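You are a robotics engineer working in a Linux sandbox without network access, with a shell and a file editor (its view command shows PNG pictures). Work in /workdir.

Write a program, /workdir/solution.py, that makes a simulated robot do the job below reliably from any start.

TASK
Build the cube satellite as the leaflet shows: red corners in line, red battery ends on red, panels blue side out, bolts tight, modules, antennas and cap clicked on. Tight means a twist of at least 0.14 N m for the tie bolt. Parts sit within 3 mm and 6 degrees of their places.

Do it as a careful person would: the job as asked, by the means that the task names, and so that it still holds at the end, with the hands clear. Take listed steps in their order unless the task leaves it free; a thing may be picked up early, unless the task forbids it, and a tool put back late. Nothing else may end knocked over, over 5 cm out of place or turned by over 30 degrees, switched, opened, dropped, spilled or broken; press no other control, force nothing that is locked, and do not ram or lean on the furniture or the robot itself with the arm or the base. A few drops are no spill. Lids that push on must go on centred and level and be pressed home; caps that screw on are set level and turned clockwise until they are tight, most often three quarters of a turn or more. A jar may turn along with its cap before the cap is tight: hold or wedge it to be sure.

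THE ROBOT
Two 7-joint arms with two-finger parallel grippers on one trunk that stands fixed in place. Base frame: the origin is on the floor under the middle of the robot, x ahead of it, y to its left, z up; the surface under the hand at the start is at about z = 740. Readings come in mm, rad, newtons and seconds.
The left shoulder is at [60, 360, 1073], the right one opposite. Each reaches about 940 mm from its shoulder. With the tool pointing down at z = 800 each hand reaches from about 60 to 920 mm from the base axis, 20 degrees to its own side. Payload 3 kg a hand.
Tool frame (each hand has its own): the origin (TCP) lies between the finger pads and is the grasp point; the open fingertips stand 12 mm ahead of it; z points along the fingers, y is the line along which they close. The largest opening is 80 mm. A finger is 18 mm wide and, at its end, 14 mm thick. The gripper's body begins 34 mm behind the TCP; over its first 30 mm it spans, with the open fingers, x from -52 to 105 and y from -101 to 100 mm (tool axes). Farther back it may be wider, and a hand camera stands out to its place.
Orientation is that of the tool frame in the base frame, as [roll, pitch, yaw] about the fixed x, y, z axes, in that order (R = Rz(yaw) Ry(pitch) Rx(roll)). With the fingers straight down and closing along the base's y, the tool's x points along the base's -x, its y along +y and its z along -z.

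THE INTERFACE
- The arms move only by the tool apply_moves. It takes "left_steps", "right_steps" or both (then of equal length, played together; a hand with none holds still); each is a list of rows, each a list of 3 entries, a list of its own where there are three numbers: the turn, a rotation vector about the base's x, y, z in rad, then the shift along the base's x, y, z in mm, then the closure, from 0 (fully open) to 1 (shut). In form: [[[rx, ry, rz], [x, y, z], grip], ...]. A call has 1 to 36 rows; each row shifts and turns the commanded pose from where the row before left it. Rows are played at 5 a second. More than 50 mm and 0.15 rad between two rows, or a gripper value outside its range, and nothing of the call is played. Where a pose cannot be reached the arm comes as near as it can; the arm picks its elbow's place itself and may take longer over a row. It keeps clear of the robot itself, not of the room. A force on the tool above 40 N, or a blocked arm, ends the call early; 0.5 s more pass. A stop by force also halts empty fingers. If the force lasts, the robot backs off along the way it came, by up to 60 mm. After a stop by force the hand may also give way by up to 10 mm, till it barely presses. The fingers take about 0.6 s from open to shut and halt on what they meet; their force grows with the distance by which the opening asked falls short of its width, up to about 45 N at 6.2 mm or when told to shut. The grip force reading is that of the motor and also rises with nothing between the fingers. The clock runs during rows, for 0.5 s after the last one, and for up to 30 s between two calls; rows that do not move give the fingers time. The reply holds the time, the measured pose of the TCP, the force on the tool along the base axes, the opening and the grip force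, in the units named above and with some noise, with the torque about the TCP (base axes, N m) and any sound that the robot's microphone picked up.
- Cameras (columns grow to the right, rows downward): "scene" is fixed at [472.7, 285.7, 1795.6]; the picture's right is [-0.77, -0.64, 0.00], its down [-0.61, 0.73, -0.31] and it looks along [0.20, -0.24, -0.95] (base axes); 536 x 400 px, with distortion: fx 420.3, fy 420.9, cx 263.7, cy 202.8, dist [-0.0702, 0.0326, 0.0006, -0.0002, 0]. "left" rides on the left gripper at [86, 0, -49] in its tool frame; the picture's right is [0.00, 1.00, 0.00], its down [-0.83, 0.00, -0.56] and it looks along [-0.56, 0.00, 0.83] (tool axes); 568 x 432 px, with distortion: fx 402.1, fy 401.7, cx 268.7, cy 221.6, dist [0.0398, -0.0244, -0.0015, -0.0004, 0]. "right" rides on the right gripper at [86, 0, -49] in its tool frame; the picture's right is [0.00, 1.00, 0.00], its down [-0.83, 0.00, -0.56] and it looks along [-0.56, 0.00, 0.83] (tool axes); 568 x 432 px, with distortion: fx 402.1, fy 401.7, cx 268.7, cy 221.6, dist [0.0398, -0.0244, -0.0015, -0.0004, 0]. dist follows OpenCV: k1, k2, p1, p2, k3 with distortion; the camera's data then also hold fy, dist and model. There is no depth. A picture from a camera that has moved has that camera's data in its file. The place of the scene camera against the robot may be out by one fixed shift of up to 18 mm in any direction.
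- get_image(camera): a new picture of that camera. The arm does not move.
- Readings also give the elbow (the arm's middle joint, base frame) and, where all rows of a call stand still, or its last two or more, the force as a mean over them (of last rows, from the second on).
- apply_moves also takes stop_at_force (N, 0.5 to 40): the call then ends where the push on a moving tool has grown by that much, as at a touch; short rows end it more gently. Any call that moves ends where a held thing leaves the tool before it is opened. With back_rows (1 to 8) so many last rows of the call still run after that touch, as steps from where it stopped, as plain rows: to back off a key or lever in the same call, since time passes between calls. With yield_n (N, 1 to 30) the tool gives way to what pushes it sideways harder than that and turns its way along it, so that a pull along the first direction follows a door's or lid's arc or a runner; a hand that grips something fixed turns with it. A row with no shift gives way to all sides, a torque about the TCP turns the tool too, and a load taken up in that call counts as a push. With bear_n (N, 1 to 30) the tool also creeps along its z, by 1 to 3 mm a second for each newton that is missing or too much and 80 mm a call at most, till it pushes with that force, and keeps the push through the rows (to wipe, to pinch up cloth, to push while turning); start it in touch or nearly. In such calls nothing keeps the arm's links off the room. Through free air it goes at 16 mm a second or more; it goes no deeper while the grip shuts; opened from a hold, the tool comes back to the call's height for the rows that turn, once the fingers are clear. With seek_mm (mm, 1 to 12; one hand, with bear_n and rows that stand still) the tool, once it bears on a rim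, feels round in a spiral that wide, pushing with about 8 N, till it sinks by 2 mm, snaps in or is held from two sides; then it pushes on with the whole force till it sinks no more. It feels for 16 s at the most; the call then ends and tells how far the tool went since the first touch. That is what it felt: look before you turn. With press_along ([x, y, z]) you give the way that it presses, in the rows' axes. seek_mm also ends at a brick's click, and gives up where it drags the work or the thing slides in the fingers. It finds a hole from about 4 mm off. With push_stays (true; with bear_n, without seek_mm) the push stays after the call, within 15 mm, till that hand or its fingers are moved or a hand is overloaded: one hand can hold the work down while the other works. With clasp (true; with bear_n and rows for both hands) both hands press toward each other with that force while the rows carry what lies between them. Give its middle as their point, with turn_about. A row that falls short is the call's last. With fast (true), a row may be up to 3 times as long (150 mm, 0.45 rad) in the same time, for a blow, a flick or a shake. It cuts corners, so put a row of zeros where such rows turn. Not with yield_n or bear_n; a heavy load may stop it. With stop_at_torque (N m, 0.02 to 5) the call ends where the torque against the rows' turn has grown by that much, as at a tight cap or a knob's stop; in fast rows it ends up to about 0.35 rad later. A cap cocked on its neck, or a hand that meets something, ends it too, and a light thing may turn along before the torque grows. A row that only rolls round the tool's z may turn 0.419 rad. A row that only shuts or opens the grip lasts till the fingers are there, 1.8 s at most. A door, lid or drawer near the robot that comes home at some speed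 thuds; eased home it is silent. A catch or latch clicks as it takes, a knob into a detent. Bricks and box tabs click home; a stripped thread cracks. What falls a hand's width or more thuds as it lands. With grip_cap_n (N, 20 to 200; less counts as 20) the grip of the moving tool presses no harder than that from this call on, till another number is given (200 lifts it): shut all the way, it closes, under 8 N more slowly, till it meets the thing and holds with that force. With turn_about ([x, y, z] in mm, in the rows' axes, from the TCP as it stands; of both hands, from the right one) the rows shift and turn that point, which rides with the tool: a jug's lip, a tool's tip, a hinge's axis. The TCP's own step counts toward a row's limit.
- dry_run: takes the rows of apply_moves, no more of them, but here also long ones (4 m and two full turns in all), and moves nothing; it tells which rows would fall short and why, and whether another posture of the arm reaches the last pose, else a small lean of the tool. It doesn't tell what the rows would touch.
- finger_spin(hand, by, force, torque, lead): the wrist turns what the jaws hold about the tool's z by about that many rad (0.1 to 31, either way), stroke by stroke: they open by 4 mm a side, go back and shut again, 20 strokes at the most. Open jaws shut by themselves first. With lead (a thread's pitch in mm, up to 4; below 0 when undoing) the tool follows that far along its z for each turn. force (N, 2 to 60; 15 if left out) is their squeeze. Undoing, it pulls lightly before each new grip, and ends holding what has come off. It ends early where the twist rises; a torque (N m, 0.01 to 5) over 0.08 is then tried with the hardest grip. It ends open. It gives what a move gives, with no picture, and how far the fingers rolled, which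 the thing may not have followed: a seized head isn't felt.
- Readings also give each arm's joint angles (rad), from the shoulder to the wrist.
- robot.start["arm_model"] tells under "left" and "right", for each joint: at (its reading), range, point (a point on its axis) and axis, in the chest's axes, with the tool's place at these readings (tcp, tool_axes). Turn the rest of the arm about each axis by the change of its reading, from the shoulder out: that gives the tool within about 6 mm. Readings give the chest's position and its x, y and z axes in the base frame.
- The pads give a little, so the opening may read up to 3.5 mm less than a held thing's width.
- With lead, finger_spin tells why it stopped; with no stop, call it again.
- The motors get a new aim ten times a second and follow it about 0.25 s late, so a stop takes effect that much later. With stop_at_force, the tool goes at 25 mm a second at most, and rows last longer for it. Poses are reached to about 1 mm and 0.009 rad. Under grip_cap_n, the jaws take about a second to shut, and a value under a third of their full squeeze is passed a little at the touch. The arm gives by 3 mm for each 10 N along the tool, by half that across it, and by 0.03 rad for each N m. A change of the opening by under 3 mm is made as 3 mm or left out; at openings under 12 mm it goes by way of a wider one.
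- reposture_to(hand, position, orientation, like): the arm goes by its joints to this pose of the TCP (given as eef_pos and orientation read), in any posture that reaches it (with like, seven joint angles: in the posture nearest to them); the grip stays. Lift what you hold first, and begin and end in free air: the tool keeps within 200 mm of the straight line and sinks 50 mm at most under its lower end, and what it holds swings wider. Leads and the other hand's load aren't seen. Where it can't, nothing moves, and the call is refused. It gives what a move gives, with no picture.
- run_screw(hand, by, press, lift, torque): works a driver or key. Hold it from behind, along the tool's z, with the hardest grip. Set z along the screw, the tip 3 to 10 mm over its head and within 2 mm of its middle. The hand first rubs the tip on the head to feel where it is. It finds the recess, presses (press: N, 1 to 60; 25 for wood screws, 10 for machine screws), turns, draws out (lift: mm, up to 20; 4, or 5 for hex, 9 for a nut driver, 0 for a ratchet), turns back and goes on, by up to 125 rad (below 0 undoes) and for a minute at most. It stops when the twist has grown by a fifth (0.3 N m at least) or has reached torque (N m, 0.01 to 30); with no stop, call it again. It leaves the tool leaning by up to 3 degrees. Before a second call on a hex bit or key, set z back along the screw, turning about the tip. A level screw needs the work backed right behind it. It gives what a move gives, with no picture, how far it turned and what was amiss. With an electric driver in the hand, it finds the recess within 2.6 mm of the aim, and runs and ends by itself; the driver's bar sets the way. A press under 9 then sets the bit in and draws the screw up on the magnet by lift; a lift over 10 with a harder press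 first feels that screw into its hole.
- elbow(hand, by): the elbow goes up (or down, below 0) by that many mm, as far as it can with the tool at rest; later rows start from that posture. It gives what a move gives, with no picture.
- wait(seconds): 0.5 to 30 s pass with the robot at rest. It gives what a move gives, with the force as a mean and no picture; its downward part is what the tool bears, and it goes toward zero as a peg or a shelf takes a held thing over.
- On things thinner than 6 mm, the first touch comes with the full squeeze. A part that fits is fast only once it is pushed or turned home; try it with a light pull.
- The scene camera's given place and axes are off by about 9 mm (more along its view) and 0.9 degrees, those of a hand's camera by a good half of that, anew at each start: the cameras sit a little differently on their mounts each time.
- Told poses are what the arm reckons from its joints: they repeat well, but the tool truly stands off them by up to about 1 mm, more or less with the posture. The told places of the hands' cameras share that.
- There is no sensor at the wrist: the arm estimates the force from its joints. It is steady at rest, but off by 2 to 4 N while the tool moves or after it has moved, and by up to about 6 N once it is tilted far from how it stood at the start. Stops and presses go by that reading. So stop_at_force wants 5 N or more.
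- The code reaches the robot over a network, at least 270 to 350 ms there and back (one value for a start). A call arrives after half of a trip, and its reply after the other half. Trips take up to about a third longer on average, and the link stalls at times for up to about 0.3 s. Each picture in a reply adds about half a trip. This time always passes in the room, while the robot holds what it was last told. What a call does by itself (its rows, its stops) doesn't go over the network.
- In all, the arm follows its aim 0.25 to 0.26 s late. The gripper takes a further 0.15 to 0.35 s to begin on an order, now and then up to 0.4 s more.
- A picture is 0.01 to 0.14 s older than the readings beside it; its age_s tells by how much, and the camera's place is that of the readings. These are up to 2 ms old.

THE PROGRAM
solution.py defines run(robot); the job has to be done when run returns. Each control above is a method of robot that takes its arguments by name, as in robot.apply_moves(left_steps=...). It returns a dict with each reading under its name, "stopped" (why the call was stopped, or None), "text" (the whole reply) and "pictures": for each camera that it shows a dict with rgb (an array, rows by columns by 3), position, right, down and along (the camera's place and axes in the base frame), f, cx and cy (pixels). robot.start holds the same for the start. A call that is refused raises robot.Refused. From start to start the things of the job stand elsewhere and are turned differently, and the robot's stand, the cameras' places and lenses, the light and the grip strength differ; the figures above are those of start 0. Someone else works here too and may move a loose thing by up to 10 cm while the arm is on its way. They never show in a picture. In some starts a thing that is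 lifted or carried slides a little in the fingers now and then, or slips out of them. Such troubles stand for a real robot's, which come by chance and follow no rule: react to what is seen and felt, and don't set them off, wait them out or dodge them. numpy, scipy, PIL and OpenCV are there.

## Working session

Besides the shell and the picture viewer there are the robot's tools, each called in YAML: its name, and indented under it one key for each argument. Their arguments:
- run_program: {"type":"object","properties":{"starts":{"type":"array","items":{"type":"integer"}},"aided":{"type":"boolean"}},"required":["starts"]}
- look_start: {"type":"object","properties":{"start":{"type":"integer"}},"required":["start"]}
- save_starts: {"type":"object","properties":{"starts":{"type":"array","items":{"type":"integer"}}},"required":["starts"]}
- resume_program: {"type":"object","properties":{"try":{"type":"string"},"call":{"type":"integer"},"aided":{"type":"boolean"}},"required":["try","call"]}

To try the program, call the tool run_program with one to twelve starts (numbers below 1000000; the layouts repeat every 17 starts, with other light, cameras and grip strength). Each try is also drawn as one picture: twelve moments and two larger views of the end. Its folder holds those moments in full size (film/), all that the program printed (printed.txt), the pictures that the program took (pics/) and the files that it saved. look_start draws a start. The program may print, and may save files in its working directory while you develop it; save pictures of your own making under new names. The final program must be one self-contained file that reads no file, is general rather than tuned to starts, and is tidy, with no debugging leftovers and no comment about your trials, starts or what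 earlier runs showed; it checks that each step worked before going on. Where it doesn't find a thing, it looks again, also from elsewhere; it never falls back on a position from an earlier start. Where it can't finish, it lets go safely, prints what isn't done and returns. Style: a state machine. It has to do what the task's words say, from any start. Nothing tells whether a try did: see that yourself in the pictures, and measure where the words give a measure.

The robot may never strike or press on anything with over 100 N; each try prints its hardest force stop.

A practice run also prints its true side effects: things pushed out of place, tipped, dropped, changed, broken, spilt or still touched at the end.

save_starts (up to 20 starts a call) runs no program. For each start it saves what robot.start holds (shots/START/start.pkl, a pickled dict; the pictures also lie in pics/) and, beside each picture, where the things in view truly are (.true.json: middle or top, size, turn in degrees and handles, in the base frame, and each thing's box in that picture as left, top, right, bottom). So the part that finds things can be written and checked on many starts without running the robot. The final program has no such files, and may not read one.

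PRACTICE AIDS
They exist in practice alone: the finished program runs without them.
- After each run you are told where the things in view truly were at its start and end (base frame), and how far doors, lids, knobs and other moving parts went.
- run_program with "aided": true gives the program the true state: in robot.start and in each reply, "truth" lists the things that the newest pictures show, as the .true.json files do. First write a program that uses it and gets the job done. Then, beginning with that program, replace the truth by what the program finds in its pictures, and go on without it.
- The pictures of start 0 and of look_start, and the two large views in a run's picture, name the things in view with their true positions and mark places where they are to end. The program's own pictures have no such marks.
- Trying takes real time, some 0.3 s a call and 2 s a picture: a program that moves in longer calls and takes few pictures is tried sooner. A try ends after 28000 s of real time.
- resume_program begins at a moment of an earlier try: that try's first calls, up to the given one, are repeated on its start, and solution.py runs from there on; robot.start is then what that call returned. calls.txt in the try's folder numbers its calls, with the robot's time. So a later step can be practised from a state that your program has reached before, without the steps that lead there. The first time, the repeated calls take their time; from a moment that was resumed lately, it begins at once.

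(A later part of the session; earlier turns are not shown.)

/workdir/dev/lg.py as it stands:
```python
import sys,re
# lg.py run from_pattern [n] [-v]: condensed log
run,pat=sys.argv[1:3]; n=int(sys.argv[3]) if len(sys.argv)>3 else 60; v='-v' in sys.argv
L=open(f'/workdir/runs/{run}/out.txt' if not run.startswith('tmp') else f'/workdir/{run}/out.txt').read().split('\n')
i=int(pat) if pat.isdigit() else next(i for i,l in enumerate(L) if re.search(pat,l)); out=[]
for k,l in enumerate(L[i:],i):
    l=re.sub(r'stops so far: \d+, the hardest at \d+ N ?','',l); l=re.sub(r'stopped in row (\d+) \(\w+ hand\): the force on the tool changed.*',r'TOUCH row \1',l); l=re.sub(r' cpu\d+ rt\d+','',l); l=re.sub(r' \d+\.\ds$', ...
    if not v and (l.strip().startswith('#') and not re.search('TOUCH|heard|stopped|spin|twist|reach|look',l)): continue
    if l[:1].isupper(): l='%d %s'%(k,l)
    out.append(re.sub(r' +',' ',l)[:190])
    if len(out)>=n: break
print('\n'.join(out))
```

```bash
cd /workdir; python3 dev/lg.py 036_start48 'panel' 120
```

```text
 [46] search panel rack+ (843.1 -170.9 739.9 y-179.9 t0.0) e0.98 c0.50 n209
 [46] search panel rack+ (838.8 -171.0 740.0 y-179.9 t0.0) e0.70 c0.50 n224
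 [51] search orange module (675.7 -211.6 740.0 y-170.0 t0.1) e0.99 c1.00 n131
 [52] search purple module (580.2 -225.3 740.0 y-167.9 t0.1) e0.98 c1.00 n127
 [53] search cap (621.2 -172.2 740.0 y146.9 t0.1) e0.81 c0.97 n68
 [53] search cap (647.6 -95.4 740.0 y142.9 t0.1) e0.75 c0.09 n59
 #31 look r (593.0 -364.0 961.1 y-1 l10)
 #33 look r (783.1 -363.7 959.8 y-1 l10)
 [59] search panel rack+ (842.7 -171.0 739.9 y-0.8 t0.1) e0.64 c0.99 n633
 [59] search panel rack+ (842.7 -171.0 740.0 y-0.8 t0.1) e0.64 c1.00 n633
 [62] search blue deck (906.5 -168.8 740.0 y116.4 t0.2) e0.40 c0.17 n296
 #35 look r (755.1 -149.3 950.9 y17 l2)
 [64] search panel rack+ (842.8 -169.9 739.9 y0.1 t0.2) e0.78 c0.97 n1023
 [64] search panel rack+ (842.7 -169.8 739.9 y0.2 t0.1) e0.77 c0.97 n1025
 #38 look l (599.2 151.5 954.4 y-21 l10)
 [77] search yellow deck (665.4 258.0 740.1 y5.3 t0.1) e0.84 c0.94 n732
 [79] search blue deck (817.9 249.1 740.0 y-9.4 t0.1) e0.88 c0.94 n355
 [80] search top plate (670.0 263.8 740.0 y95.3 t0.0) e0.54 c0.57 n209
 [80] search top plate (664.1 266.6 739.9 y3.8 t0.1) e0.41 c0.69 n238
 #40 look l (595.4 371.1 955.0 y1 l10)
 [81] search green deck (629.9 470.4 739.9 y-15.8 t0.1) e0.90 c0.94 n652
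 [82] search top plate (800.0 479.7 739.9 y35.3 t0.1) e0.97 c0.79 n310
 [82] search top plate (667.6 256.1 739.9 y3.0 t0.1) e0.48 c0.57 n234
95 TAKE_STOCK t100 tries 0 
 #42 look l (598.2 -45.3 950.3 y-37 l12)
 [83] search cradle+ (629.1 -70.1 740.0 y-0.3 t90.0) e0.91 c0.99 n288
 [83] search cradle+ (629.1 -70.1 740.0 y-0.3 t89.9) e0.91 c0.98 n288
 #45 look r (688.8 -124.9 1001.6 y20 l12)
 [88] search bolt block+ (728.7 -116.2 740.0 y-0.0 t0.1) e0.88 c0.95 n343
 [88] search bolt block+ (728.7 -116.3 740.0 y-0.0 t0.0) e0.87 c0.95 n343
 #47 look r (687.6 -267.0 984.0 y8 l12)
 [97] search antenna stand+ (729.0 -265.1 740.1 y179.9 t0.1) e0.89 c0.86 n209
 [97] search antenna stand+ (729.0 -265.1 740.0 y-0.0 t0.0) e0.87 c0.87 n209
 #49 look r (773.5 -180.9 979.5 y14 l4)
 [102] search panel rack+ (842.5 -170.1 740.0 y-0.1 t0.1) e0.80 c0.98 n1181
 [102] search panel rack+ (842.8 -170.1 740.0 y-0.0 t0.0) e0.78 c0.97 n1182
 jig (769.3 99.6 762.0 y-0.1 t0.0)
 cradle (629.1 -70.1 740.0 y-0.3 t0.0)
 bolt block (728.7 -116.2 740.0 y-0.0 t0.1)
 antenna stand (729.0 -265.1 740.1 y179.9 t0.1)
 panel rack (842.5 -170.1 740.0 y-0.1 t0.1)
 yellow deck (665.4 258.0 740.1 y5.3 t0.1)
 green deck (629.9 470.4 739.9 y-15.8 t0.1)
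 blue deck (817.9 249.1 740.0 y-9.4 t0.1)
 top plate (800.0 479.7 739.9 y35.3 t0.1)
 orange module (675.7 -211.6 740.0 y-170.0 t0.1)
 purple module (580.2 -225.3 740.0 y-167.9 t0.1)
 cell (608.1 -70.0 755.0 y-0.3 t90.0)
 cell (650.1 -70.2 755.0 y-0.3 t90.0)
 panel (818.6 -124.1 744.0 y-0.1 t0.1)
 panel (818.5 -216.1 744.1 y-0.1 t0.1)
 panel (866.6 -124.2 744.0 y-0.1 t0.1)
 panel (866.5 -216.2 744.0 y-0.1 t0.1)
 bolt (728.7 -50.2 744.1 y-0.0 t0.1)
 bolt (728.7 -94.2 744.0 y-0.0 t0.1)
 bolt (728.7 -138.2 744.0 y-0.0 t0.1)
 bolt (728.7 -182.2 743.9 y-0.0 t0.1)
 cap (621.2 -172.2 740.0 y146.9 t0.1)
 antenna (728.9 -285.1 744.1 y179.9 t0.1)
 antenna (729.0 -245.1 744.1 y179.9 t0.1)
 snap 49
138 CHOOSE t128 tries 0 
 plan yellow deck (665.4 258.0 740.1 y5.3 t0.1) left cost 0.6 w 11.8 pick (665.4 258.0 758.6 y-85 l-0) put (769.3 99.6 780.5 y-90 l-0) to (769.3 99.6 762.0 y-0.1 t0.0) FINAL
140 APPROACH t128 tries 0 yellow deck
 #53 look l (665.8 257.1 803.2 y-85 l-0)
 [111] track yellow deck (665.6 257.5 739.3 y5.3 t0.1) e0.74 c0.88 n585 d[ 0.2 -0.5 -0.8]
 truth [666.0, 258.0, 757.0] -85.0 0 mine [665.6 257.5 755.3]
146 PICK t141 tries 0 yellow deck
 held (665.9 257.6 747.4 y5.3 t0.2) in hand [ 0.23 -0. 2.29] feeler 0
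152 CARRY t148 tries 0 yellow deck
154 ALIGN t151 tries 0 yellow deck
 #59 look l (769.4 99.3 802.1 y-90 l0)
 #61 look l (769.6 99.5 795.3 y-90 l0)
 [112] track yellow deck inhand d[-0.4 0. 0.2] a[ 0.1 -0.2 -0.1] e0.69 n688
 [113] track jig (769.5 99.4 762.0 y-0.1 t0.0) e0.85 c0.47 n94 d[ 0.3 -0.2 0. ]
 held (769.6 100.1 777.2 y-0.2 t0.1) in hand [0.66 0.05 2.05] feeler 0
 truth [770.0, 100.0, 794.0] -90.0 0 mine [769.6 100.2 793.2]
162 LOWER t153 tries 0 yellow deck
 lowered in h -0.3
167 RELEASE t160 tries 0 yellow deck
171 CHECK t165 tries 0.5 yellow deck
 #68 look l (769.7 98.4 822.2 y-90 l0)
 [114] track jig (769.6 99.6 761.7 y-0.2 t0.0) e0.92 c0.49 n130 d[ 0.4 -0.1 -0.3]
 [119] track yellow deck (769.5 99.3 761.5 y-0.3 t0.1) e0.72 c0.82 n614 d[-0. -0.1 -0.1]
 rests (769.5 99.4 761.6 y-0.2 t0.0) vs seat [ 0.3 -0.2 -0.4] 0.1 fast False
 truth [770.0, 99.0, 779.0] -90.0 0 mine [769.5 99.4 777.6]
 snap 68
178 CHOOSE t165 tries 0.5 yellow deck
179 ACCEPT t165 tries 0.5 yellow deck
 snap 68
181 CHOOSE t165 tries 0 yellow deck
 plan cell (608.1 -70.0 755.0 y-0.3 t90.0) left cost 1.0 w 18 pick (608.1 -70.0 761.5 y-90 l0) put (800.3 99.6 790.0 y-90 l-0) to (798.8 99.6 774.0 y-0.1 t90.0) FINAL
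183 APPROACH t165 tries 0 cell
 #71 look l (607.3 -70.5 805.8 y-90 l0)
 [120] track cradle (629.8 -70.6 740.1 y-0.3 t0.0) e0.79 c0.50 n143 d[ 0.7 -0.5 0.1]
 [121] track cell (607.9 -69.3 755.0 y-0.4 t90.0) e0.72 c1.00 n105 d[-0.3 0.7 -0. ]
 truth [609.0, -70.0, 755.0] -90.0 0 mine [608.6 -69.5 755.1]
189 PICK t170 tries 0 cell
 held (608.7 -69.7 763.5 y-0.4 t89.8) in hand [ 0.34 -0. 6.62] feeler 0
195 BRING t178 tries 0 cell
198 CARRY t184 tries 0 cell
200 ALIGN t187 tries 0 cell
 #79 look l (799.9 99.9 811.5 y-90 l-0)
 #81 look l (800.3 99.6 804.1 y-90 l-0)
 [122] track cell inhand d[0.2 0. 0.1] a[0.1 0. 0.1] e0.94 n146
 [123] track None (769.9 99.4 762.3 y-0.1 t0.1) e0.70 c0.74 n479 d[ 0.6 -0.2 0.3]
 held (800.3 99.3 797.5 y0.1 t89.8) in hand [0.12 0.01 6.54] feeler 0
 truth [801.0, 99.0, 796.0] -90.0 0 mine [800.3 99.7 797.5]
208 LOWER t189 tries 0 cell
 lowered in h 9.4
212 RELEASE t194 tries 0 cell
216 CHECK t198 tries 0.5 cell
 #87 look l (801.4 99.1 835.4 y-90 l-0)
 [124] track None (769.7 99.6 761.8 y-0.1 t0.1) e0.79 c0.72 n760 d[ 0.5 -0.1 -0.2]
 [132] track cell (798.6 98.7 773.8 y-0.2 t90.7) e0.98 c0.98 n94 d[-0. -0.4 -0.2]
 rests (798.6 98.7 773.8 y-0.2 t90.7) vs seat [-0.2 -0.8 -0.2] 0.7 fast False
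 truth [799.0, 99.0, 774.0] -90.0 6 mine [798.6 99.1 773.8]
 snap 87
223 CHOOSE t198 tries 0.5 cell
224 ACCEPT t198 tries 0.5 cell
```

```bash
cd /workdir; python3 dev/lg.py 036_start48 'plan panel' 70 -v; sed -n '/^def in_fingers/,/^def [a-h,j-z]/p' src/c_vision.py
```

```text
 plan panel (818.5 -216.1 744.1 y-0.1 t0.1) right cost 4.2 w 2 pick (818.5 -218.2 818.9 y-90 l36) put (767.3 146.0 872.9 y180 l36) to (769.4 146.0 762.0 y-90.1 t0.0) FINAL
546 APPROACH t458 tries 0 panel
 #227 l n18 (634.1 549.7 1003.8 y0 l-0) gap 37.4 gf 0 F [0, -1, -1] q [-0.2 0.2 -0.1 1.9 0. 1. -0.3]
 #229 r n18 (819.9 -216.8 865.0 y-90 l36) gap 13.6 gf 0 F [0, 0, 1] q [ 0.2 1. -0.2 1.1 0.9 1.2 1.2]
 #230 look r (819.9 -216.8 865.0 y-90 l36)
 [198] track panel rack (843.3 -167.9 740.3 y0.0 t0.1) e0.82 c0.50 n214 d[0.7 2.2 0.2]
 [199] track panel (818.5 -216.1 744.1 y0.0 t1.0) e1.00 c0.50 n42 d[-0. 0. 0.]
 truth [820.0, -216.0, 785.0] -90.0 2 mine [ 818.4 -213.9 785.7]
553 PICK t470 tries 0 panel
 #231 r n2 (817.2 -215.4 856.6 y-90 l36) gap 13.6 gf 0 F [1, 1, 0]
 #232 r n9 f7 (818.1 -215.3 818.9 y-90 l36) gap 13.6 gf 0 F [2, 1, 2]
 #233 r n3 (818.3 -215.3 818.9 y-90 l36) gap 1.8 gf 30 F [2, 1, 2]
 #234 r n2 (818.3 -215.4 826.2 y-90 l36) gap 1.8 gf 30 F [2, 1, 1]
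 held (819.8 -214.0 751.6 y-0.0 t1.1) in hand [-18.35 -0.02 27.67] feeler 0
559 BRING t477 tries 0 panel
 #235 r n13 (628.8 -215.8 842.5 y-90 l36) gap 1.8 gf 30 F [2, 1, 0] q [ 0.3 0.5 -0.2 2.1 1.1 0.8 0.8]
 #236 r n36 (629.4 80.9 840.0 y132 l31) gap 1.8 gf 30 F [2, 0, -2] q [ 1.1 0.8 -0.4 1.9 -0. 0.1 -1.4]
 #237 r n8 (628.5 144.5 839.1 y180 l36) gap 1.8 gf 30 F [1, 1, 0]
563 CARRY t491 tries 0 panel
 #238 r n10 (769.1 144.4 938.1 y180 l36) gap 1.8 gf 30 F [1, 1, -1]
565 ALIGN t494 tries 0 panel
 #239 look r (769.1 144.4 938.1 y180 l36)
 #240 r n3 (767.7 145.8 929.2 y-180 l36) gap 1.8 gf 30 F [1, 1, -2]
 #241 look r (767.7 145.8 929.2 y-180 l36)
 [200] track panel inhand d[0. 0. 0.1] a[-0.2 3. -0.3] e0.56 n52
 [201] track None (770.2 100.2 761.8 y-0.1 t0.1) e0.88 c0.59 n513 d[ 0.9 0.6 -0.2]
 held (772.9 145.9 854.8 y-90.3 t2.9) in hand [-16.84 -0.12 28.54] feeler 0
 truth [768.0, 145.0, 896.0] 180.0 0 mine [770.8 145.8 896.2]
573 LOWER t496 tries 0 panel
 #242 r n4 (769.5 146.4 923.2 y-180 l33) gap 1.8 gf 30 F [0, 2, 0]
 #243 r n8 f6 (769.6 146.4 919.0 y-180 l33) gap 1.8 gf 30 F [0, 2, 1] TOUCH row 7
 lowered BLOCKED h 82.7
577 LOWER t502 tries 0 panel
 #244 r n3 (768.6 146.6 923.0 y-180 l33) gap 1.8 gf 30 F [1, 2, -2]
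 #245 r n8 f6 (768.5 147.1 919.2 y-180 l33) gap 1.8 gf 30 F [2, 2, 1] TOUCH row 6
 #246 r n5 (768.4 146.8 937.0 y-180 l33) gap 1.8 gf 30 F [0, 2, -2]
 lowered BLOCKED h 100.7
582 ALIGN t507 tries 0 panel
 #247 look r (768.4 146.8 937.0 y-180 l33)
 #248 r n2 (768.8 146.1 929.1 y-180 l33) gap 1.8 gf 30 F [1, 1, -2]
 #249 look r (768.8 146.1 929.1 y-180 l33)
 [202] track panel inhand d[0.2 0. 0.1] a[-0.2 1.6 -0.3] e0.56 n52
 [203] track None (770.3 100.2 761.8 y-0.1 t0.1) e0.89 c0.61 n515 d[ 1.1 0.6 -0.2]
 held (768.5 146.1 854.6 y-90.0 t1.2) in hand [-17.67 -0.12 28.01] feeler 2
 truth [768.0, 145.0, 896.0] -180.0 3 mine [769.4 146.1 896. ]
590 LOWER t509 tries 0 panel
 #250 r n4 (769.7 146.9 922.5 y-180 l34) gap 1.8 gf 30 F [1, 1, -2]
 #251 r n8 f6 (769.6 147.2 919.6 y-180 l34) gap 1.8 gf 30 F [1, 1, -1] TOUCH row 8
 lowered BLOCKED h 83.3
594 LOWER t515 tries 0 panel
 #252 r n3 (769.6 147.1 922.6 y-180 l34) gap 1.8 gf 29 F [1, 0, -3]
 #253 r n8 f6 (769.9 147.4 919.4 y-180 l34) gap 1.8 gf 30 F [1, 1, -1] TOUCH row 7
 lowered BLOCKED h 83.1
598 LOWER t519 tries 0 panel
 #254 r n3 (768.7 146.1 923.1 y-180 l35) gap 1.8 gf 30 F [2, 2, -2]
 #255 r n8 f6 (768.6 146.1 919.9 y-180 l35) gap 1.8 gf 29 F [2, 2, 0] TOUCH row 4
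 lowered BLOCKED h 83.6
602 LOWER t522 tries 0 panel
 #256 r n3 (769.7 146.8 922.4 y180 l34) gap 1.8 gf 30 F [1, 2, -2]
 #257 r n8 f6 (769.7 147.0 919.4 y180 l34) gap 1.8 gf 30 F [0, 2, 1] TOUCH row 6
 lowered BLOCKED h 83.1
606 LOWER t525 tries 0 panel
 #258 r n3 (768.9 146.9 922.9 y-179 l35) gap 1.8 gf 30 F [2, 2, -3]
 #259 r n8 f6 (768.6 146.9 919.8 y-179 l35) gap 1.8 gf 30 F [2, 1, -1] TOUCH row 6
 lowered BLOCKED h 83.5
610 LOWER t529 tries 0 panel
 #260 r n3 (769.4 146.1 922.3 y-180 l35) gap 1.8 gf 30 F [2, 2, -1]
 #261 r n8 f6 (769.3 146.0 919.6 y-180 l34) gap 1.8 gf 30 F [2, 2, -1] TOUCH row 7
 lowered BLOCKED h 83.3
614 LOWER t533 tries 0 panel
def in_fingers(pictures, shape, expected, scene):
    """The pose of a held thing. It may have slid between the pads or, if it is long, swung about their line.

    Both show in the edges that run along that line, so these count most.
    """
    hand = pictures[0].hand
    closing = unit(hand[:3, 1] * (1, 1, 0))
    frame = pose(hand[:3, 3], np.transpose([np.cross(closing, UP), closing, UP]))

    def rated(where, doubt):
        where = refine(pictures, shape, where, scene, GRIPPED, frame, (4, 2, 2)).pose
        edges = [Edges(picture, shape, where, scene, 2) for picture in pictures]
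        weights = np.concatenate([some.misses(np.zeros(len(some.points)), 1)[1] for some in edges])
        telling = abs(unit(np.vstack([some.gain for some in edges])) @ closing) < 0.7
        means = [(weights[group].sum() + 8) / (group.sum() + 16) for group in (telling, ~telling)]
        return 0.7 * means[0] + 0.3 * means[1] - doubt, where

    swings = np.arange(-7.5, 8, 1.5) if hand[2, 3] - shape.lowest(expected) > 50 else [0]
    best = 0.3, expected
    for slide in (0, -2, -4, -6, -8, 2):
        if not slide or best[0] < 0.72:
            starts = [(nudged(expected, np.array([0, 0, slide, 0, np.radians(swing), 0]), frame),
                       0.015 * abs(swing) + 0.15 * bool(slide)) for swing in swings]
            best = max(best, *(rated(*start) for start in starts), key=lambda rating: rating[0])
    if best[0] < 0.55:
        far_off = rated(track(pictures, shape, expected, scene, SLID, frame).pose, 0.2)
        best = max(best, far_off, key=lambda rating: rating[0])
    return best[1]


def search(pictures, shape, rests, scene, freedom=STANDING, levels=(TABLE,), split=False):
```

```bash
cd /workdir; python3 dev/lg.py 036_start40 'plan panel' 50; echo; python3 dev/lg.py 036_start42 'plan panel' 50
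```

```text
 plan panel (819.7 -215.7 743.9 y0.2 t0.1) right cost 3.9 w 2 pick (819.7 -217.9 818.7 y-90 l36) put (768.0 146.5 872.9 y-180 l36) to (770.0 146.6 762.0 y-89.9 t0.0) FINAL
572 APPROACH t483 tries 0 panel
 #243 look r (820.0 -217.3 863.9 y-90 l36)
 [229] track panel rack (844.5 -169.5 740.0 y0.2 t0.1) e0.60 c0.50 n197 d[1. 0.1 0.1]
 [230] track panel (819.7 -215.3 743.9 y0.2 t1.7) e0.97 c0.50 n40 d[-0. 0.5 0. ]
 truth [820.0, -216.0, 785.0] -90.0 2 mine [ 819.4 -215.2 785.4]
578 PICK t490 tries 0 panel
 held (820.9 -215.5 751.9 y-0.2 t1.9) in hand [-17.87 -0.02 28.33] feeler 0
584 BRING t498 tries 0 panel
588 CARRY t512 tries 0 panel
590 ALIGN t515 tries 0 panel
 #252 look r (768.8 145.7 937.8 y180 l36)
 #254 look r (767.6 146.7 930.5 y-179 l36)
 [231] track panel inhand d[0.1 0. 0. ] a[-0. 3. -0.] e0.52 n52
 [232] track None (770.5 100.5 762.2 y0.0 t0.0) e0.93 c0.70 n494 d[0.3 0.4 0.2]
 held (773.6 146.5 855.9 y-89.5 t2.9) in hand [-16.4 -0.04 29.18] feeler 0
 truth [769.0, 146.0, 897.0] -180.0 0 mine [771.4 146.6 897.2]
598 LOWER t517 tries 0 panel
 #256 r n8 f6 (767.9 146.7 919.5 y-180 l33) gap 2.0 gf 22 F [2, 1, 2] TOUCH row 7
 lowered BLOCKED h 82.4
602 LOWER t523 tries 0 panel
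 #258 r n8 f6 (768.5 147.7 919.4 y-180 l33) gap 2.0 gf 22 F [2, 1, 2] TOUCH row 8
 lowered BLOCKED h 101.1
607 ALIGN t529 tries 0 panel
 #260 look r (768.6 147.6 938.2 y-180 l33)
 #262 look r (768.2 147.2 930.1 y-180 l33)
 [233] track panel inhand d[0.1 0. 0. ] a[-0. 3. 0.] e0.54 n52
 [234] track None (770.5 100.6 762.2 y0.1 t0.0) e0.92 c0.69 n519 d[0.4 0.4 0.2]
 held (770.0 147.3 855.2 y-89.8 t0.2) in hand [-16.42 -0.04 29.17] feeler 2
 truth [768.0, 146.0, 896.0] -180.0 3 mine [770.2 147.2 896.6]
615 LOWER t531 tries 0 panel
 #264 r n8 f6 (768.4 147.0 919.3 y-180 l33) gap 2.1 gf 22 F [3, -1, 2] TOUCH row 8
 lowered BLOCKED h 82.3
619 LOWER t537 tries 0 panel
 #266 r n8 f6 (768.5 146.9 919.3 y-180 l33) gap 2.0 gf 22 F [2, 0, 2] TOUCH row 7
 lowered BLOCKED h 82.3
623 LOWER t541 tries 0 panel
 #268 r n8 f6 (768.1 147.4 919.4 y-180 l33) gap 2.0 gf 22 F [3, 0, 1] TOUCH row 8
 lowered BLOCKED h 82.4
627 LOWER t544 tries 0 panel
 #270 r n8 f6 (769.1 147.3 919.1 y-180 l33) gap 2.0 gf 22 F [2, 0, 1] TOUCH row 7
 lowered BLOCKED h 82.1
631 LOWER t548 tries 0 panel
 #272 r n8 f6 (767.4 147.0 919.4 y-180 l33) gap 2.0 gf 22 F [2, -1, 1] TOUCH row 6
 lowered BLOCKED h 82.4
635 LOWER t552 tries 0 panel
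 #274 r n8 f6 (768.6 146.6 919.2 y-180 l33) gap 2.0 gf 22 F [3, 1, 1] TOUCH row 7
 lowered BLOCKED h 82.2
639 LOWER t556 tries 0 panel
 #276 r n8 f6 (769.0 147.4 919.2 y-180 l33) gap 2.0 gf 22 F [2, 1, 1] TOUCH row 7

 plan panel (820.0 -215.7 744.0 y0.0 t0.1) right cost 4.2 w 2 pick (820.0 -217.7 818.9 y-90 l36) put (767.6 146.2 872.9 y180 l36) to (769.7 146.2 762.0 y-90.0 t0.0) FINAL
546 APPROACH t454 tries 0 panel
 #232 look r (819.6 -218.2 862.5 y-90 l36)
 [206] track panel rack (843.8 -169.6 740.2 y0.0 t0.1) e0.68 c0.50 n252 d[-0.2 0.1 0.1]
 [207] track panel (820.0 -216.2 744.0 y0.0 t2.9) e0.53 c0.50 n38 d[-0. -0.5 0. ]
 truth [820.0, -216.0, 785.0] -90.0 2 mine [ 817.7 -216.1 785.5]
553 PICK t465 tries 0 panel
 held (820.2 -216.1 751.9 y0.0 t2.9) in hand [-18.22 -0.02 28.2 ] feeler 0
559 BRING t472 tries 0 panel
563 CARRY t486 tries 0 panel
565 ALIGN t489 tries 0 panel
 #241 look r (767.3 145.3 938.0 y-180 l36)
 #243 look r (767.6 146.3 930.1 y-180 l36)
 [208] track panel inhand d[ 0. -0. 0.] a[0.3 0. 0.3] e0.90 n48
 [209] track None (770.5 98.9 761.6 y0.0 t0.1) e0.76 c0.83 n537 d[ 0.8 -0.9 -0.4]
 held (769.4 146.0 855.2 y-89.6 t0.2) in hand [-18.19 0.09 28.17] feeler 0
 truth [770.0, 146.0, 897.0] 180.0 0 mine [769.4 146.2 896.6]
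573 LOWER t491 tries 0 panel
 lowered in h 35.9
578 RELEASE t500 tries 0 panel
 snap 249
583 CHOOSE t504 tries 0.5 panel
584 SEAT t504 tries 0.5 panel
 seat -> accept
591 ACCEPT t524 tries 0.5 panel
 snap 254
593 CHOOSE t524 tries 0 panel
 plan panel (820.0 -123.7 744.0 y0.0 t0.1) right cost 9.8 w 70.4 pick (819.6 -123.7 818.5 y-180 l6) put (820.3 -215.7 818.5 y0 l6) to (820.0 -215.7 744.0 y-180.0 t0.1) RELAY
595 APPROACH t524 tries 0 panel
 #258 look r (820.6 -124.3 864.7 y-180 l6)
 [210] track panel rack (844.8 -170.0 740.0 y-0.1 t0.1) e0.73 c0.50 n352 d[ 0.7 -0.3 -0. ]
 [211] track panel (820.0 -123.7 744.0 y0.1 t2.0) e0.64 c0.50 n98 d[-0. -0. -0.]
 truth [820.0, -124.0, 785.0] -90.0 2 mine [ 819.2 -124. 785.3]
602 PICK t536 tries 0 panel
 held (820.3 -124.0 751.2 y0.1 t2.0) in hand [-3.78 -0. 33.46] feeler 0
608 CARRY t544 tries 0 panel
 FORCED DROP (822.4 -202.3 774.4 y-158.6 t2.7)
 !! MISHAP Slip forced
613 RECOVER t552 tries 1 panel
 snap 265
616 CHOOSE t554 tries 1 panel
617 LOCATE t554 tries 1 panel
 #267 look r (790.0 -213.2 911.9 y11 l4)
 #269 look r (816.7 -236.5 910.9 y77 l4)
 #271 look r (812.8 -196.3 914.9 y-53 l12)
 [212] search panel (869.6 -215.9 739.9 y1.3 t0.1) e0.75 c0.50 n113
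 [212] search panel (868.8 -124.1 739.9 y-4.1 t0.1) e0.60 c0.75 n351
 [213] track panel (899.7 -74.9 738.5 y-64.6 t1.7) e0.69 c0.50 n125 d[ 1.3 0.5 -1.6]
 [215] track panel (752.4 -237.4 745.9 y-3.6 t80.8) e0.81 c0.99 n981 d[-0.3 0.2 4.8]
 rests (752.4 -237.4 745.9 y-3.6 t80.8) vs seat [-38.2 6.6 -32.9] 109.2 fast False
```

```bash
cd /workdir; cat dev/pc.py; cat dev/fi.py; cat dev/r.py; ls runs/036_start48/ | head -20
```

```text
"""pc.py RUN call...: raw pictures side by side"""
exec(open('/workdir/dev/r.py').read())
run=sys.argv[1]; ims=[np.ascontiguousarray(raw_of(run,int(c))['rgb'][::-1,::-1]) for c in sys.argv[2:]]
show(ims,min(len(ims),2))
"""fi.py RUN snap kind call...: find_in offline"""
exec(open('/workdir/dev/r.py').read())
run,snap,kind=sys.argv[1:4]; L={l['call']:l for l in pickle.load(open(f'/workdir/runs/{run}/looks.pkl','rb'))['looks']}
S=pickle.load(open(f'/workdir/runs/{run}/snaps.pkl','rb'))[int(snap)]
for t,v in zip(W.things,S['things']): t.pose=v[0]
K=[p for p in W.parts if p.name.startswith(kind)][0].kind; pics=[pic_of(run,L[int(c)]) for c in sys.argv[4:]]
_s=search
def search(*a,**k):
    t=time.time(); r=_s(*a,**k); print('search',len(r),'%.0fs'%(time.time()-t)); [print('   ',fs(f),W.is_vacant(K.shape,f.pose)) for f in r[:4]]; return r
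T=W.find_in(pics,K); print(len(K.shape.edge))
if T is not None: print(fs(judge(pics,K.shape,T,W.scene())),placed(T,K.shape.centre),'lowest',K.shape.lowest(T)); show([over(p,[(K.shape,T)],W.scene(),size=330,pad=40) for p in pics],3)
exec(open('/workdir/dev/t.py').read())
@functools.lru_cache(None)
def files_of(run):
    calls=[int(l.split()[0][1:]) for l in open(f'/workdir/runs/{run}/out.txt') if ' look ' in l and l.strip().startswith('#')]
    return dict(zip(calls,[f[:-4] for f in sorted(glob.glob(f'/workdir/runs/{run}/pics/*.png'),key=lambda f:int(os.path.basename(f).split('_')[0])) if '/000_' not in f]))
def raw_of(run,call,side=None):
    f=files_of(run)[call]
    raw=json.load(open(f+'.json')); raw['rgb']=cv2.imread(f+'.png')[:,:,::-1]; return raw
def pic_of(run,info):
    return Picture(raw_of(run,info['call']),info['hand'],inv(info['hand'])@info['camera'],info['gain'],info['gap'])
def fits_of(run): return pickle.load(open(f'/workdir/runs/{run}/fits.pkl','rb'))
W=World()
def shape_of(name):
    for t in W.things:
        if t.name==name: return t.shape
        if t.name+'+'==name: return t.full
calls.txt
film
film.png
fits.pkl
looks.pkl
out.txt
pics
printed.txt
snaps.pkl
solution.py
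```

```bash
cd /workdir; cat src/c_vision.py
```

```text
# ------------------------------------------------------------------ vision

MOUNT = pose((86, 0, -49), np.array([[0, 1, 0], [-0.8269, 0, -0.5624], [-0.5624, 0, 0.8269]]).T)
Fit = namedtuple('Fit', 'pose edges colour count')

# How freely a fit may shift (mm) and turn (rad) a thing along its frame's axes.
STANDING = (20, 20, 0.05, 0.001, 0.001, 0.5)
CLOSE_UP = (20, 20, 1.3, 0.002, 0.002, 0.5)
UNCALIBRATED = (20, 20, 6, 0.015, 0.015, 0.5)
LOOSE = (20, 20, 10, 0.2, 0.2, 0.5)
LEANING = (2, 2, 0.2, 0.05, 0.05, 0.04)
SETTLED = (2, 2, 1.5, 0.03, 0.03, 0.03)
FIXED = (1.2, 1.2, 0.5, 0.002, 0.002, 0.003)
GRIPPED = (0.5, 0.1, 0.5, 0.012, 0.012, 0.01)
SLID = (5, 0.1, 6, 0.012, 0.12, 0.02)
PADS = (2, 2, 2, 0.005, 0.005, 0.005)


def merit(fit):
    return (fit.edges + 0.5 * fit.colour) * min(1, fit.count / 24)


def is_sure(fit, shape):
    return merit(fit) >= shape.sure and fit.edges > 0.55 and fit.count > 0.15 * len(shape.edge)


def confirms(fit, shape, expected, within=3.5):
    """Whether a fit is good enough; less will do where it lies just as expected."""
    miss = norm(placed(fit.pose, shape.centre) - placed(expected, shape.centre))
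    return is_sure(fit, shape) or (merit(fit) > 0.7 and fit.edges > 0.45 and miss < within)


@functools.lru_cache(maxsize=None)
def fingers(gap):
    """Both fingers at this opening, in the tool's frame."""
    steps = ((14, (-5, 12)), (16.4, (-9, -5)), (20, (-15, -9)), (26, (-34, -15)))
    return Body([box(8.75, (side * gap / 2, side * (gap / 2 + thickness)), z)
                 for side in (1, -1) for thickness, z in steps])


def ramp(values, middle, width):
    return np.clip((values - middle) / width + 0.5, 0, 1)


class Picture:
    """A hand camera's picture without distortion and colour cast."""

    def __init__(self, raw, hand, mount, gain, gap=None):
        self.raw, self.mount, self.gap = raw, mount, gap
        self.focal = np.array([raw['f'], raw.get('fy', raw['f'])])
        self.centre = np.array([raw['cx'], raw['cy']])
        self.size = np.array(raw['rgb'].shape[1::-1])
        lens = np.diag([*self.focal, 1])
        lens[:2, 2] = self.centre
        maps = cv2.initUndistortRectifyMap(lens, np.array(raw.get('dist', np.zeros(5)), float), None,
                                           lens, tuple(map(int, self.size)), cv2.CV_32FC1)
        self.valid = ((maps[0] > 3) & (maps[0] < self.size[0] - 4)
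                      & (maps[1] > 3) & (maps[1] < self.size[1] - 4))
        rgb = cv2.remap(np.float32(raw['rgb']), *maps, cv2.INTER_CUBIC, borderMode=cv2.BORDER_REPLICATE)
        rgb = np.maximum(rgb, 0) * np.float32(gain)
        self.rgb = cv2.GaussianBlur(rgb / max(60, float(np.median(rgb[::8, ::8]))), (0, 0), 0.6)
        self.maps = {}
        self.taken_from(hand)

    def taken_from(self, hand):
        self.hand, self.camera = hand, hand @ self.mount
        self.eye, self.axes = self.camera[:3, 3], self.camera[:3, :3]
        self.hiders = [] if self.gap is None else [(fingers(round(self.gap) + 6), hand, 2)]

    def project(self, points):
        local = (points - self.eye) @ self.axes
        depth = np.maximum(local[..., 2:], 1)
        return local[..., :2] / depth * self.focal + self.centre, depth[..., 0]

    def ray(self, pixel):
        return self.axes @ np.append((pixel - self.centre) / self.focal, 1)

    def sample(self, image, pixels):
        """The nearest values of an image, 0 outside the picture."""
        u = np.clip(pixels[..., 0] + 0.5, 0, self.size[0] - 1).astype(int)
        v = np.clip(pixels[..., 1] + 0.5, 0, self.size[1] - 1).astype(int)
        return image[v, u] * self.valid[v, u]

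    def sees(self, points, scene):
        """Which points lie in the picture with nothing of the scene before them."""
        shown = self.sample(self.valid, self.project(points)[0])
        for body, where, grow in self.hiders + [(*s, -0.15) for s in scene]:
            back = inv(where)
            eye, rays = placed(back, self.eye), (points - self.eye) @ where[:3, :3]
            test = shown & (norm(np.cross(unit(rays), body.centre - eye), axis=1) < body.radius + 4)
            if test.any():
                reach = 1 - 0.8 / norm(rays[test], axis=1)
                shown[test] = body.first_hit(eye, rays[test], grow) > reach
        return shown

    def hsv(self):
        return cv2.split(cv2.cvtColor(self.rgb, cv2.COLOR_RGB2HSV))

    def colour(self, name):
        """How much each pixel is of that colour, from 0 to 1."""
        if name not in self.maps:
            hue, saturation, value = self.hsv
            if name == 'dark':
                self.maps[name] = 1 - ramp(value, 0.62, 0.2)
            elif name == 'even':
                root = cv2.GaussianBlur(np.sqrt(self.rgb), (0, 0), 1.2)
                slope = np.hypot(cv2.Sobel(root, -1, 1, 0), cv2.Sobel(root, -1, 0, 1)).max(2) / 8
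                self.maps[name] = 1 - ramp(slope, 2.5 * np.median(slope) + 0.002, 0.001)
            elif name == 'plain':
                self.maps[name] = 1 - ramp(saturation, 0.33, 0.15) * ramp(value, 0.3, 0.1)
            else:
                middle, width, least = HUES[name]
                least *= 1 - 0.45 * ramp(value, 1.45, 0.5)  # Glare bleaches a colour.
                self.maps[name] = (ramp(saturation, least, 0.15) * ramp(value, 0.12, 0.08)
                                   * (1 - ramp(abs((hue - middle + 180) % 360 - 180), width, 6)))
                if name == 'navy':
                    self.maps[name] = np.maximum(self.maps[name], self.colour('dark'))
        return self.maps[name]

    def flow(self, blur):
        """The smoothed direction of the edges, as the cosine and sine of twice their angle."""
        if blur not in self.maps:
            root = np.sqrt(self.rgb)
            gx, gy = cv2.Sobel(root, -1, 1, 0, scale=1 / 8), cv2.Sobel(root, -1, 0, 1, scale=1 / 8)
            xx, yy, xy = (cv2.transform(m, np.ones((1, 3))) for m in (gx * gx, gy * gy, gx * gy))
            weight = max(1, 0.6 * blur) / (xx + yy + 0.03 ** 2)
            self.maps[blur] = [cv2.GaussianBlur(m * weight, (0, 0), blur) for m in (yy - xx, -2 * xy)]
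        return self.maps[blur]

    def patches(self, colour, split):
        """Yields middle and area in pixels of each patch of a colour; with split also of its halves."""
        mask = np.uint8(self.colour(colour) > 0.5)
        if colour in ('dark', 'even'):
            mask = cv2.morphologyEx(mask, cv2.MORPH_OPEN, np.ones((7, 7), np.uint8))
        else:
            mask = cv2.morphologyEx(mask, cv2.MORPH_CLOSE, np.ones((7, 7), np.uint8))
        count, labels, stats, middles = cv2.connectedComponentsWithStats(mask)
        for label in range(1, count):
            yield middles[label], stats[label, cv2.CC_STAT_AREA]
            if split and stats[label, cv2.CC_STAT_AREA] > 400:
                pixels = np.argwhere(labels == label)[:, ::-1]
                offsets = pixels - middles[label]
                for axis, side in itertools.product(np.linalg.eigh(offsets.T @ offsets)[1].T, (1, -1)):
                    half = pixels[side * offsets @ axis > 0]
                    yield half.mean(0), len(half)


class Edges:
    """The picture's edges that lie across a shape's visible edge points."""

    def __init__(self, picture, shape, where, scene, reach):
        points, along = shape.outline(where, picture.eye)
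        shown = picture.sees(points, [(shape, where)] + scene)
        self.points, along = points[shown], along[shown]
        pixels, depth = picture.project(self.points)
        tangent = unit(picture.project(self.points + 0.2 * along)[0] - pixels)
        normal = tangent[:, ::-1] * (-1, 1)
        # Pixels along the normal for each mm that a point moves.
        self.gain = np.c_[normal * picture.focal, -(normal * (pixels - picture.centre)).sum(1)]
        self.gain = self.gain / depth[:, None] @ picture.axes.T
        steps = np.arange(-reach - 1, reach + 1.1, 0.5)
        self.strength = self.offset = np.zeros((len(pixels), len(steps) - 4))
        if not len(pixels):
            return
        profile = 0
        for side in (-1.5, 0, 1.5):
            grid = np.float32((pixels + side * tangent)[:, None] + normal[:, None] * steps[:, None])
            profile += cv2.remap(picture.rgb, grid[..., 0], grid[..., 1], cv2.INTER_CUBIC,
                                 borderMode=cv2.BORDER_REPLICATE) / 3
        slope = norm(profile[:, 2:] - profile[:, :-2], axis=2)
        before, here, after = slope[:, :-2], slope[:, 1:-1], slope[:, 2:]
        contrast = here / (0.4 + profile[:, 2:-2].mean(2))
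        self.strength = np.sqrt(contrast) * ((here > before) & (here >= after) & (contrast > 0.03))
        self.offset = steps[2:-2] + 0.25 * (before - after) / np.minimum(before - 2 * here + after, -1e-9)

    def misses(self, shift, width):
        """Distance to the likeliest edge once the points have shifted, and its weight."""
        miss = self.offset - shift[:, None]
        best = (self.strength / (1 + (miss / width) ** 2)).argmax(1)
        rows = np.arange(len(best))
        miss, strength = miss[rows, best], self.strength[rows, best]
        return miss * (strength > 0), np.minimum(strength / 0.3, 1) / (1 + (miss / width) ** 2) ** 2

    def slopes(self, frame):
        """Pixels for each shift along and turn about the frame's axes."""
        axes = frame[:3, :3]
        return np.c_[self.gain @ axes, np.cross(self.points - frame[:3, 3], self.gain) @ axes]

    def matched(self):
        return ((self.strength > 0) & (abs(self.offset) < 1)).any(1)


def solve(edges, slopes, so_far, freedom, widths):
    """The step that best lays the points on the edges, held back by freedom."""
    stiffness = 4 / np.square(freedom)
    step = np.zeros(len(freedom))
    for width in widths:
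        matrix, vector = np.diag(stiffness), -stiffness * (so_far + step)
        for some, slope in zip(edges, slopes):
            miss, weight = some.misses(slope @ step, width)
            matrix += slope.T * weight @ slope
            vector += slope.T @ (weight * miss)
        step += np.linalg.solve(matrix, vector)
    return step


def judge(pictures, shape, where, scene):
    """How well the edges and the colours of a shape at this pose show in the pictures."""
    matched, shares = [], {}
    points, normals = placed(where, shape.face), shape.normal @ where[:3, :3].T
    for picture in pictures:
        matched.extend(Edges(picture, shape, where, scene, 2).matched())
        shown = (unit(picture.eye - points) * normals).sum(1) > 0.2
        shown[shown] = picture.sees(points[shown], [(shape, where)] + scene)
        pixels = picture.project(points)[0]
        for name in set(shape.face_colour[shown]):
            shares.setdefault(name, []).extend(
                picture.sample(picture.colour(name), pixels[shown & (shape.face_colour == name)]))
    shares = [np.mean(values) for values in shares.values() if len(values) >= 4]
    return Fit(where, np.mean(matched or [0]), np.mean(shares or [0.5]), len(matched))


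def refine(pictures, shape, where, scene, freedom, frame=None, reaches=(7, 4, 2), prior=None):
    """Fits a shape to the edges near a pose. The freedom counts from prior, in frame."""
    prior = where if prior is None else prior
    frame = pose(prior[:3, 3]) if frame is None else frame
    local = inv(frame) @ where @ inv(prior) @ frame
    twist = np.r_[local[:3, 3], turn_of(local[:3, :3])]
    for reach in reaches:
        edges = [Edges(picture, shape, where, scene, reach) for picture in pictures]
        pivot = shifted(frame, frame[:3, :3] @ twist[:3])
        twist += solve(edges, [some.slopes(pivot) for some in edges], twist, freedom,
                       np.geomspace(0.7 * reach, max(0.7, 0.25 * reach), 4))
        where = nudged(prior, twist, frame)
    return judge(pictures, shape, where, scene)


def rough_scores(picture, shape, poses, blur):
    """A quick measure of agreement for many poses at once."""
    local = np.float32(inv(picture.camera) @ poses)
    axes, origin = local[:, :3, :3].transpose(0, 2, 1), local[:, None, :3, 3]
    eye = -(axes @ origin.transpose(0, 2, 1))[..., 0]

    def facing(points, normals):
        return eye @ normals.T > (points * normals).sum(1)

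    def flatten(points):
        return points[..., :2] / np.maximum(points[..., 2:], 1)

    some = np.linspace(0, len(shape.edge) - 1, min(len(shape.edge), 220)).astype(int)
    points, along = np.float32(shape.edge[some]) @ axes + origin, np.float32(shape.along[some]) @ axes
    rounded = shape.side[some] != 0
    points[:, rounded] += shape.side[some][rounded, None] * unit(
        np.cross(along[:, rounded], points[:, rounded]))
    shown = facing(shape.edge[some], shape.flanks[0][some]) | facing(shape.edge[some], shape.flanks[1][some])
    flat = flatten(points)
    du, dv = (along[..., k] - flat[..., k] * along[..., 2] for k in (0, 1))
    cosine, sine = (picture.sample(m, flat * picture.focal + picture.centre) for m in picture.flow(blur))
    agreement = (cosine * (du * du - dv * dv) + sine * 2 * du * dv) / (du * du + dv * dv + 1e-6)
    score = (agreement * shown).sum(1) / (shown.sum(1) + 1)
    names = set(shape.face_colour)
    for name in names:
        some = np.flatnonzero(shape.face_colour == name)
        some = some[np.linspace(0, len(some) - 1, min(len(some), 50)).astype(int)]
        pixels = flatten(np.float32(shape.face[some]) @ axes + origin) * picture.focal + picture.centre
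        shown = facing(shape.face[some], shape.normal[some])
        share = (picture.sample(picture.colour(name), pixels) * shown).sum(1) + 0.5
        score += 0.7 * share / (shown.sum(1) + 1) / len(names)
    return score


def scattered(poses, shape, spread_by, frame, random):
    """Each pose and many at random around it, spread along and about the frame's axes."""
    poses = np.repeat(poses, 40, axis=0)
    twists = random.normal(size=(len(poses), 6)) * spread_by
    twists[::40] = 0
    if frame is None:
        pivots = poses[:, :3, :3] @ shape.centre + poses[:, :3, 3]
    else:
        twists, pivots = twists @ np.kron(np.eye(2), frame[:3, :3].T), frame[:3, 3]
    turns = turn(twists[:, 3:])
    poses[:, :3, :3] = turns @ poses[:, :3, :3]
    poses[:, :3, 3] = (turns @ (poses[:, :3, 3] - pivots)[..., None])[..., 0] + pivots + twists[:, :3]
    return poses


def best_guesses(pictures, shape, poses, spread_by, frame=None):
    """Scatters poses around the best ones, ever closer, and returns a few different ones."""
    random = np.random.default_rng(0)
    probes = shape.edge[::len(shape.edge) // 8]
    for blur, count, scale in ((5, 12, 1), (5, 8, 0.6), (2, 8, 0.35), (2, 6, 0.2), (1, 3, 0)):
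        scores = sum(rough_scores(picture, shape, poses, blur) for picture in pictures)
        marks = probes @ poses[:, :3, :3].transpose(0, 2, 1) + poses[:, None, :3, 3]
        best = []
        while len(best) < count and np.isfinite(scores).any():
            index = scores.argmax()
            best.append(poses[index])
            scores[norm(marks - marks[index], axis=2).mean(1) < 0.02 * blur * shape.radius + 1] = -np.inf
        poses = scattered(best, shape, np.multiply(spread_by, scale), frame, random)
    return best


def track(pictures, shape, where, scene, freedom, frame=None):
    """The best fit of a shape that is known to be near a pose."""
    spread_by = np.minimum(freedom, (4, 4, 4, 0.12, 0.12, 0.08))
    guesses = [where] + best_guesses(pictures, shape, np.array([where] * 6), spread_by, frame)
    return max((refine(pictures, shape, guess, scene, freedom, frame, (4, 2, 2), where)
                for guess in guesses), key=merit)


def in_fingers(pictures, shape, expected, scene):
    """The pose of a held thing. It may have slid between the pads or, if it is long, swung about their line.

    Both show in the edges that run along that line, so these count most.
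    """
    hand = pictures[0].hand
    closing = unit(hand[:3, 1] * (1, 1, 0))
    frame = pose(hand[:3, 3], np.transpose([np.cross(closing, UP), closing, UP]))

    def rated(where, doubt):
        where = refine(pictures, shape, where, scene, GRIPPED, frame, (4, 2, 2)).pose
        edges = [Edges(picture, shape, where, scene, 2) for picture in pictures]
        weights = np.concatenate([some.misses(np.zeros(len(some.points)), 1)[1] for some in edges])
        telling = abs(unit(np.vstack([some.gain for some in edges])) @ closing) < 0.7
        means = [(weights[group].sum() + 8) / (group.sum() + 16) for group in (telling, ~telling)]
        return 0.7 * means[0] + 0.3 * means[1] - doubt, where

    swings = np.arange(-7.5, 8, 1.5) if hand[2, 3] - shape.lowest(expected) > 50 else [0]
    best = 0.3, expected
    for slide in (0, -2, -4, -6, -8, 2):
        if not slide or best[0] < 0.72:
            starts = [(nudged(expected, np.array([0, 0, slide, 0, np.radians(swing), 0]), frame),
                       0.015 * abs(swing) + 0.15 * bool(slide)) for swing in swings]
            best = max(best, *(rated(*start) for start in starts), key=lambda rating: rating[0])
    if best[0] < 0.55:
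        far_off = rated(track(pictures, shape, expected, scene, SLID, frame).pose, 0.2)
        best = max(best, far_off, key=lambda rating: rating[0])
    return best[1]


def search(pictures, shape, rests, scene, freedom=STANDING, levels=(TABLE,), split=False):
    """Fits of a shape to each fitting patch of its key colour, the best first.

    rests are the poses in which it may lie on one of the levels, but for place and yaw.
    With split it is also found where it touches something of the same colour.
    """
    fits, tried = [], []
    spread_by = np.minimum(freedom, [0.07 * shape.radius + 1.5] * 2 + [3, 0.15, 0.15, 0.09])
    yaws = np.array([at(yaw=yaw) for yaw in range(0, 360, 10)])
    for picture in pictures:
        for pixel, area in picture.patches(shape.key, split):
            ray, poses = picture.ray(pixel), []
            for rest, anchor, level in itertools.product(rests, shape.anchors, levels):
                depth = (level + placed(rest, anchor)[2] - picture.eye[2]) / min(ray[2], -1e-3)
                if 40 < depth < 700 and 0.2 < area * depth ** 2 / picture.focal.prod() / shape.area < 3:
                    spot = picture.eye + depth * ray
                    turned = yaws @ rest
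                    turned[:, :3, 3] = spot - turned[:, :3, :3] @ anchor
                    poses.extend(turned)
            if not poses or any(norm(spot - other) < 8 for other in tried):
                continue
            tried.append(spot)
            fit = max((refine(pictures, shape, guess, scene, freedom)
                       for guess in best_guesses(pictures, shape, np.array(poses), spread_by)), key=merit)
            if fit.edges > 0.35 and fit.count > 0.1 * len(shape.edge):
                fits.append(max(fit, track(pictures, shape, fit.pose, scene, freedom), key=merit))
    return sorted(fits, key=merit, reverse=True)


def right_way_up(pictures, shape, fit, scene):
    """The fit or its twin upside down, whichever has more speaking for it."""
    flipped = fit.pose @ pose(shape.centre) @ at(pitch=180) @ pose(-shape.centre)
    twin = refine(pictures, shape, flipped, scene, SETTLED, reaches=(4, 2))
    return max(fit, twin, key=lambda fit: (fit.edges - 0.5) * fit.count / len(shape.edge) + fit.colour)


def calibrate(sightings, jig):
    """The camera's true mount and the jig's pose.

    A sighting is a shape, its pose before the camera, and the hand's pose; None for what rides on the hand.
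    """
    def unpack(x):
        return MOUNT @ pose(x[:3], turn(x[3:6] / 500)), jig @ at(*x[6:])

    def misses(x):
        mount, where = unpack(x)
        result = [x / (10, 10, 10, 10, 10, 10, 99, 99, 0.3, 99)]
        for shape, seen, hand in sightings:
            expected = inv(mount) if hand is None else inv(hand @ mount) @ where
            a, b = placed(seen, shape.marks), placed(expected, shape.marks)
            result.append((unit(a) - unit(b)).ravel() * (1500 if hand is None else 600))
        return np.concatenate(result)

    return unpack(least_squares(misses, np.zeros(10), loss='soft_l1').x)
```

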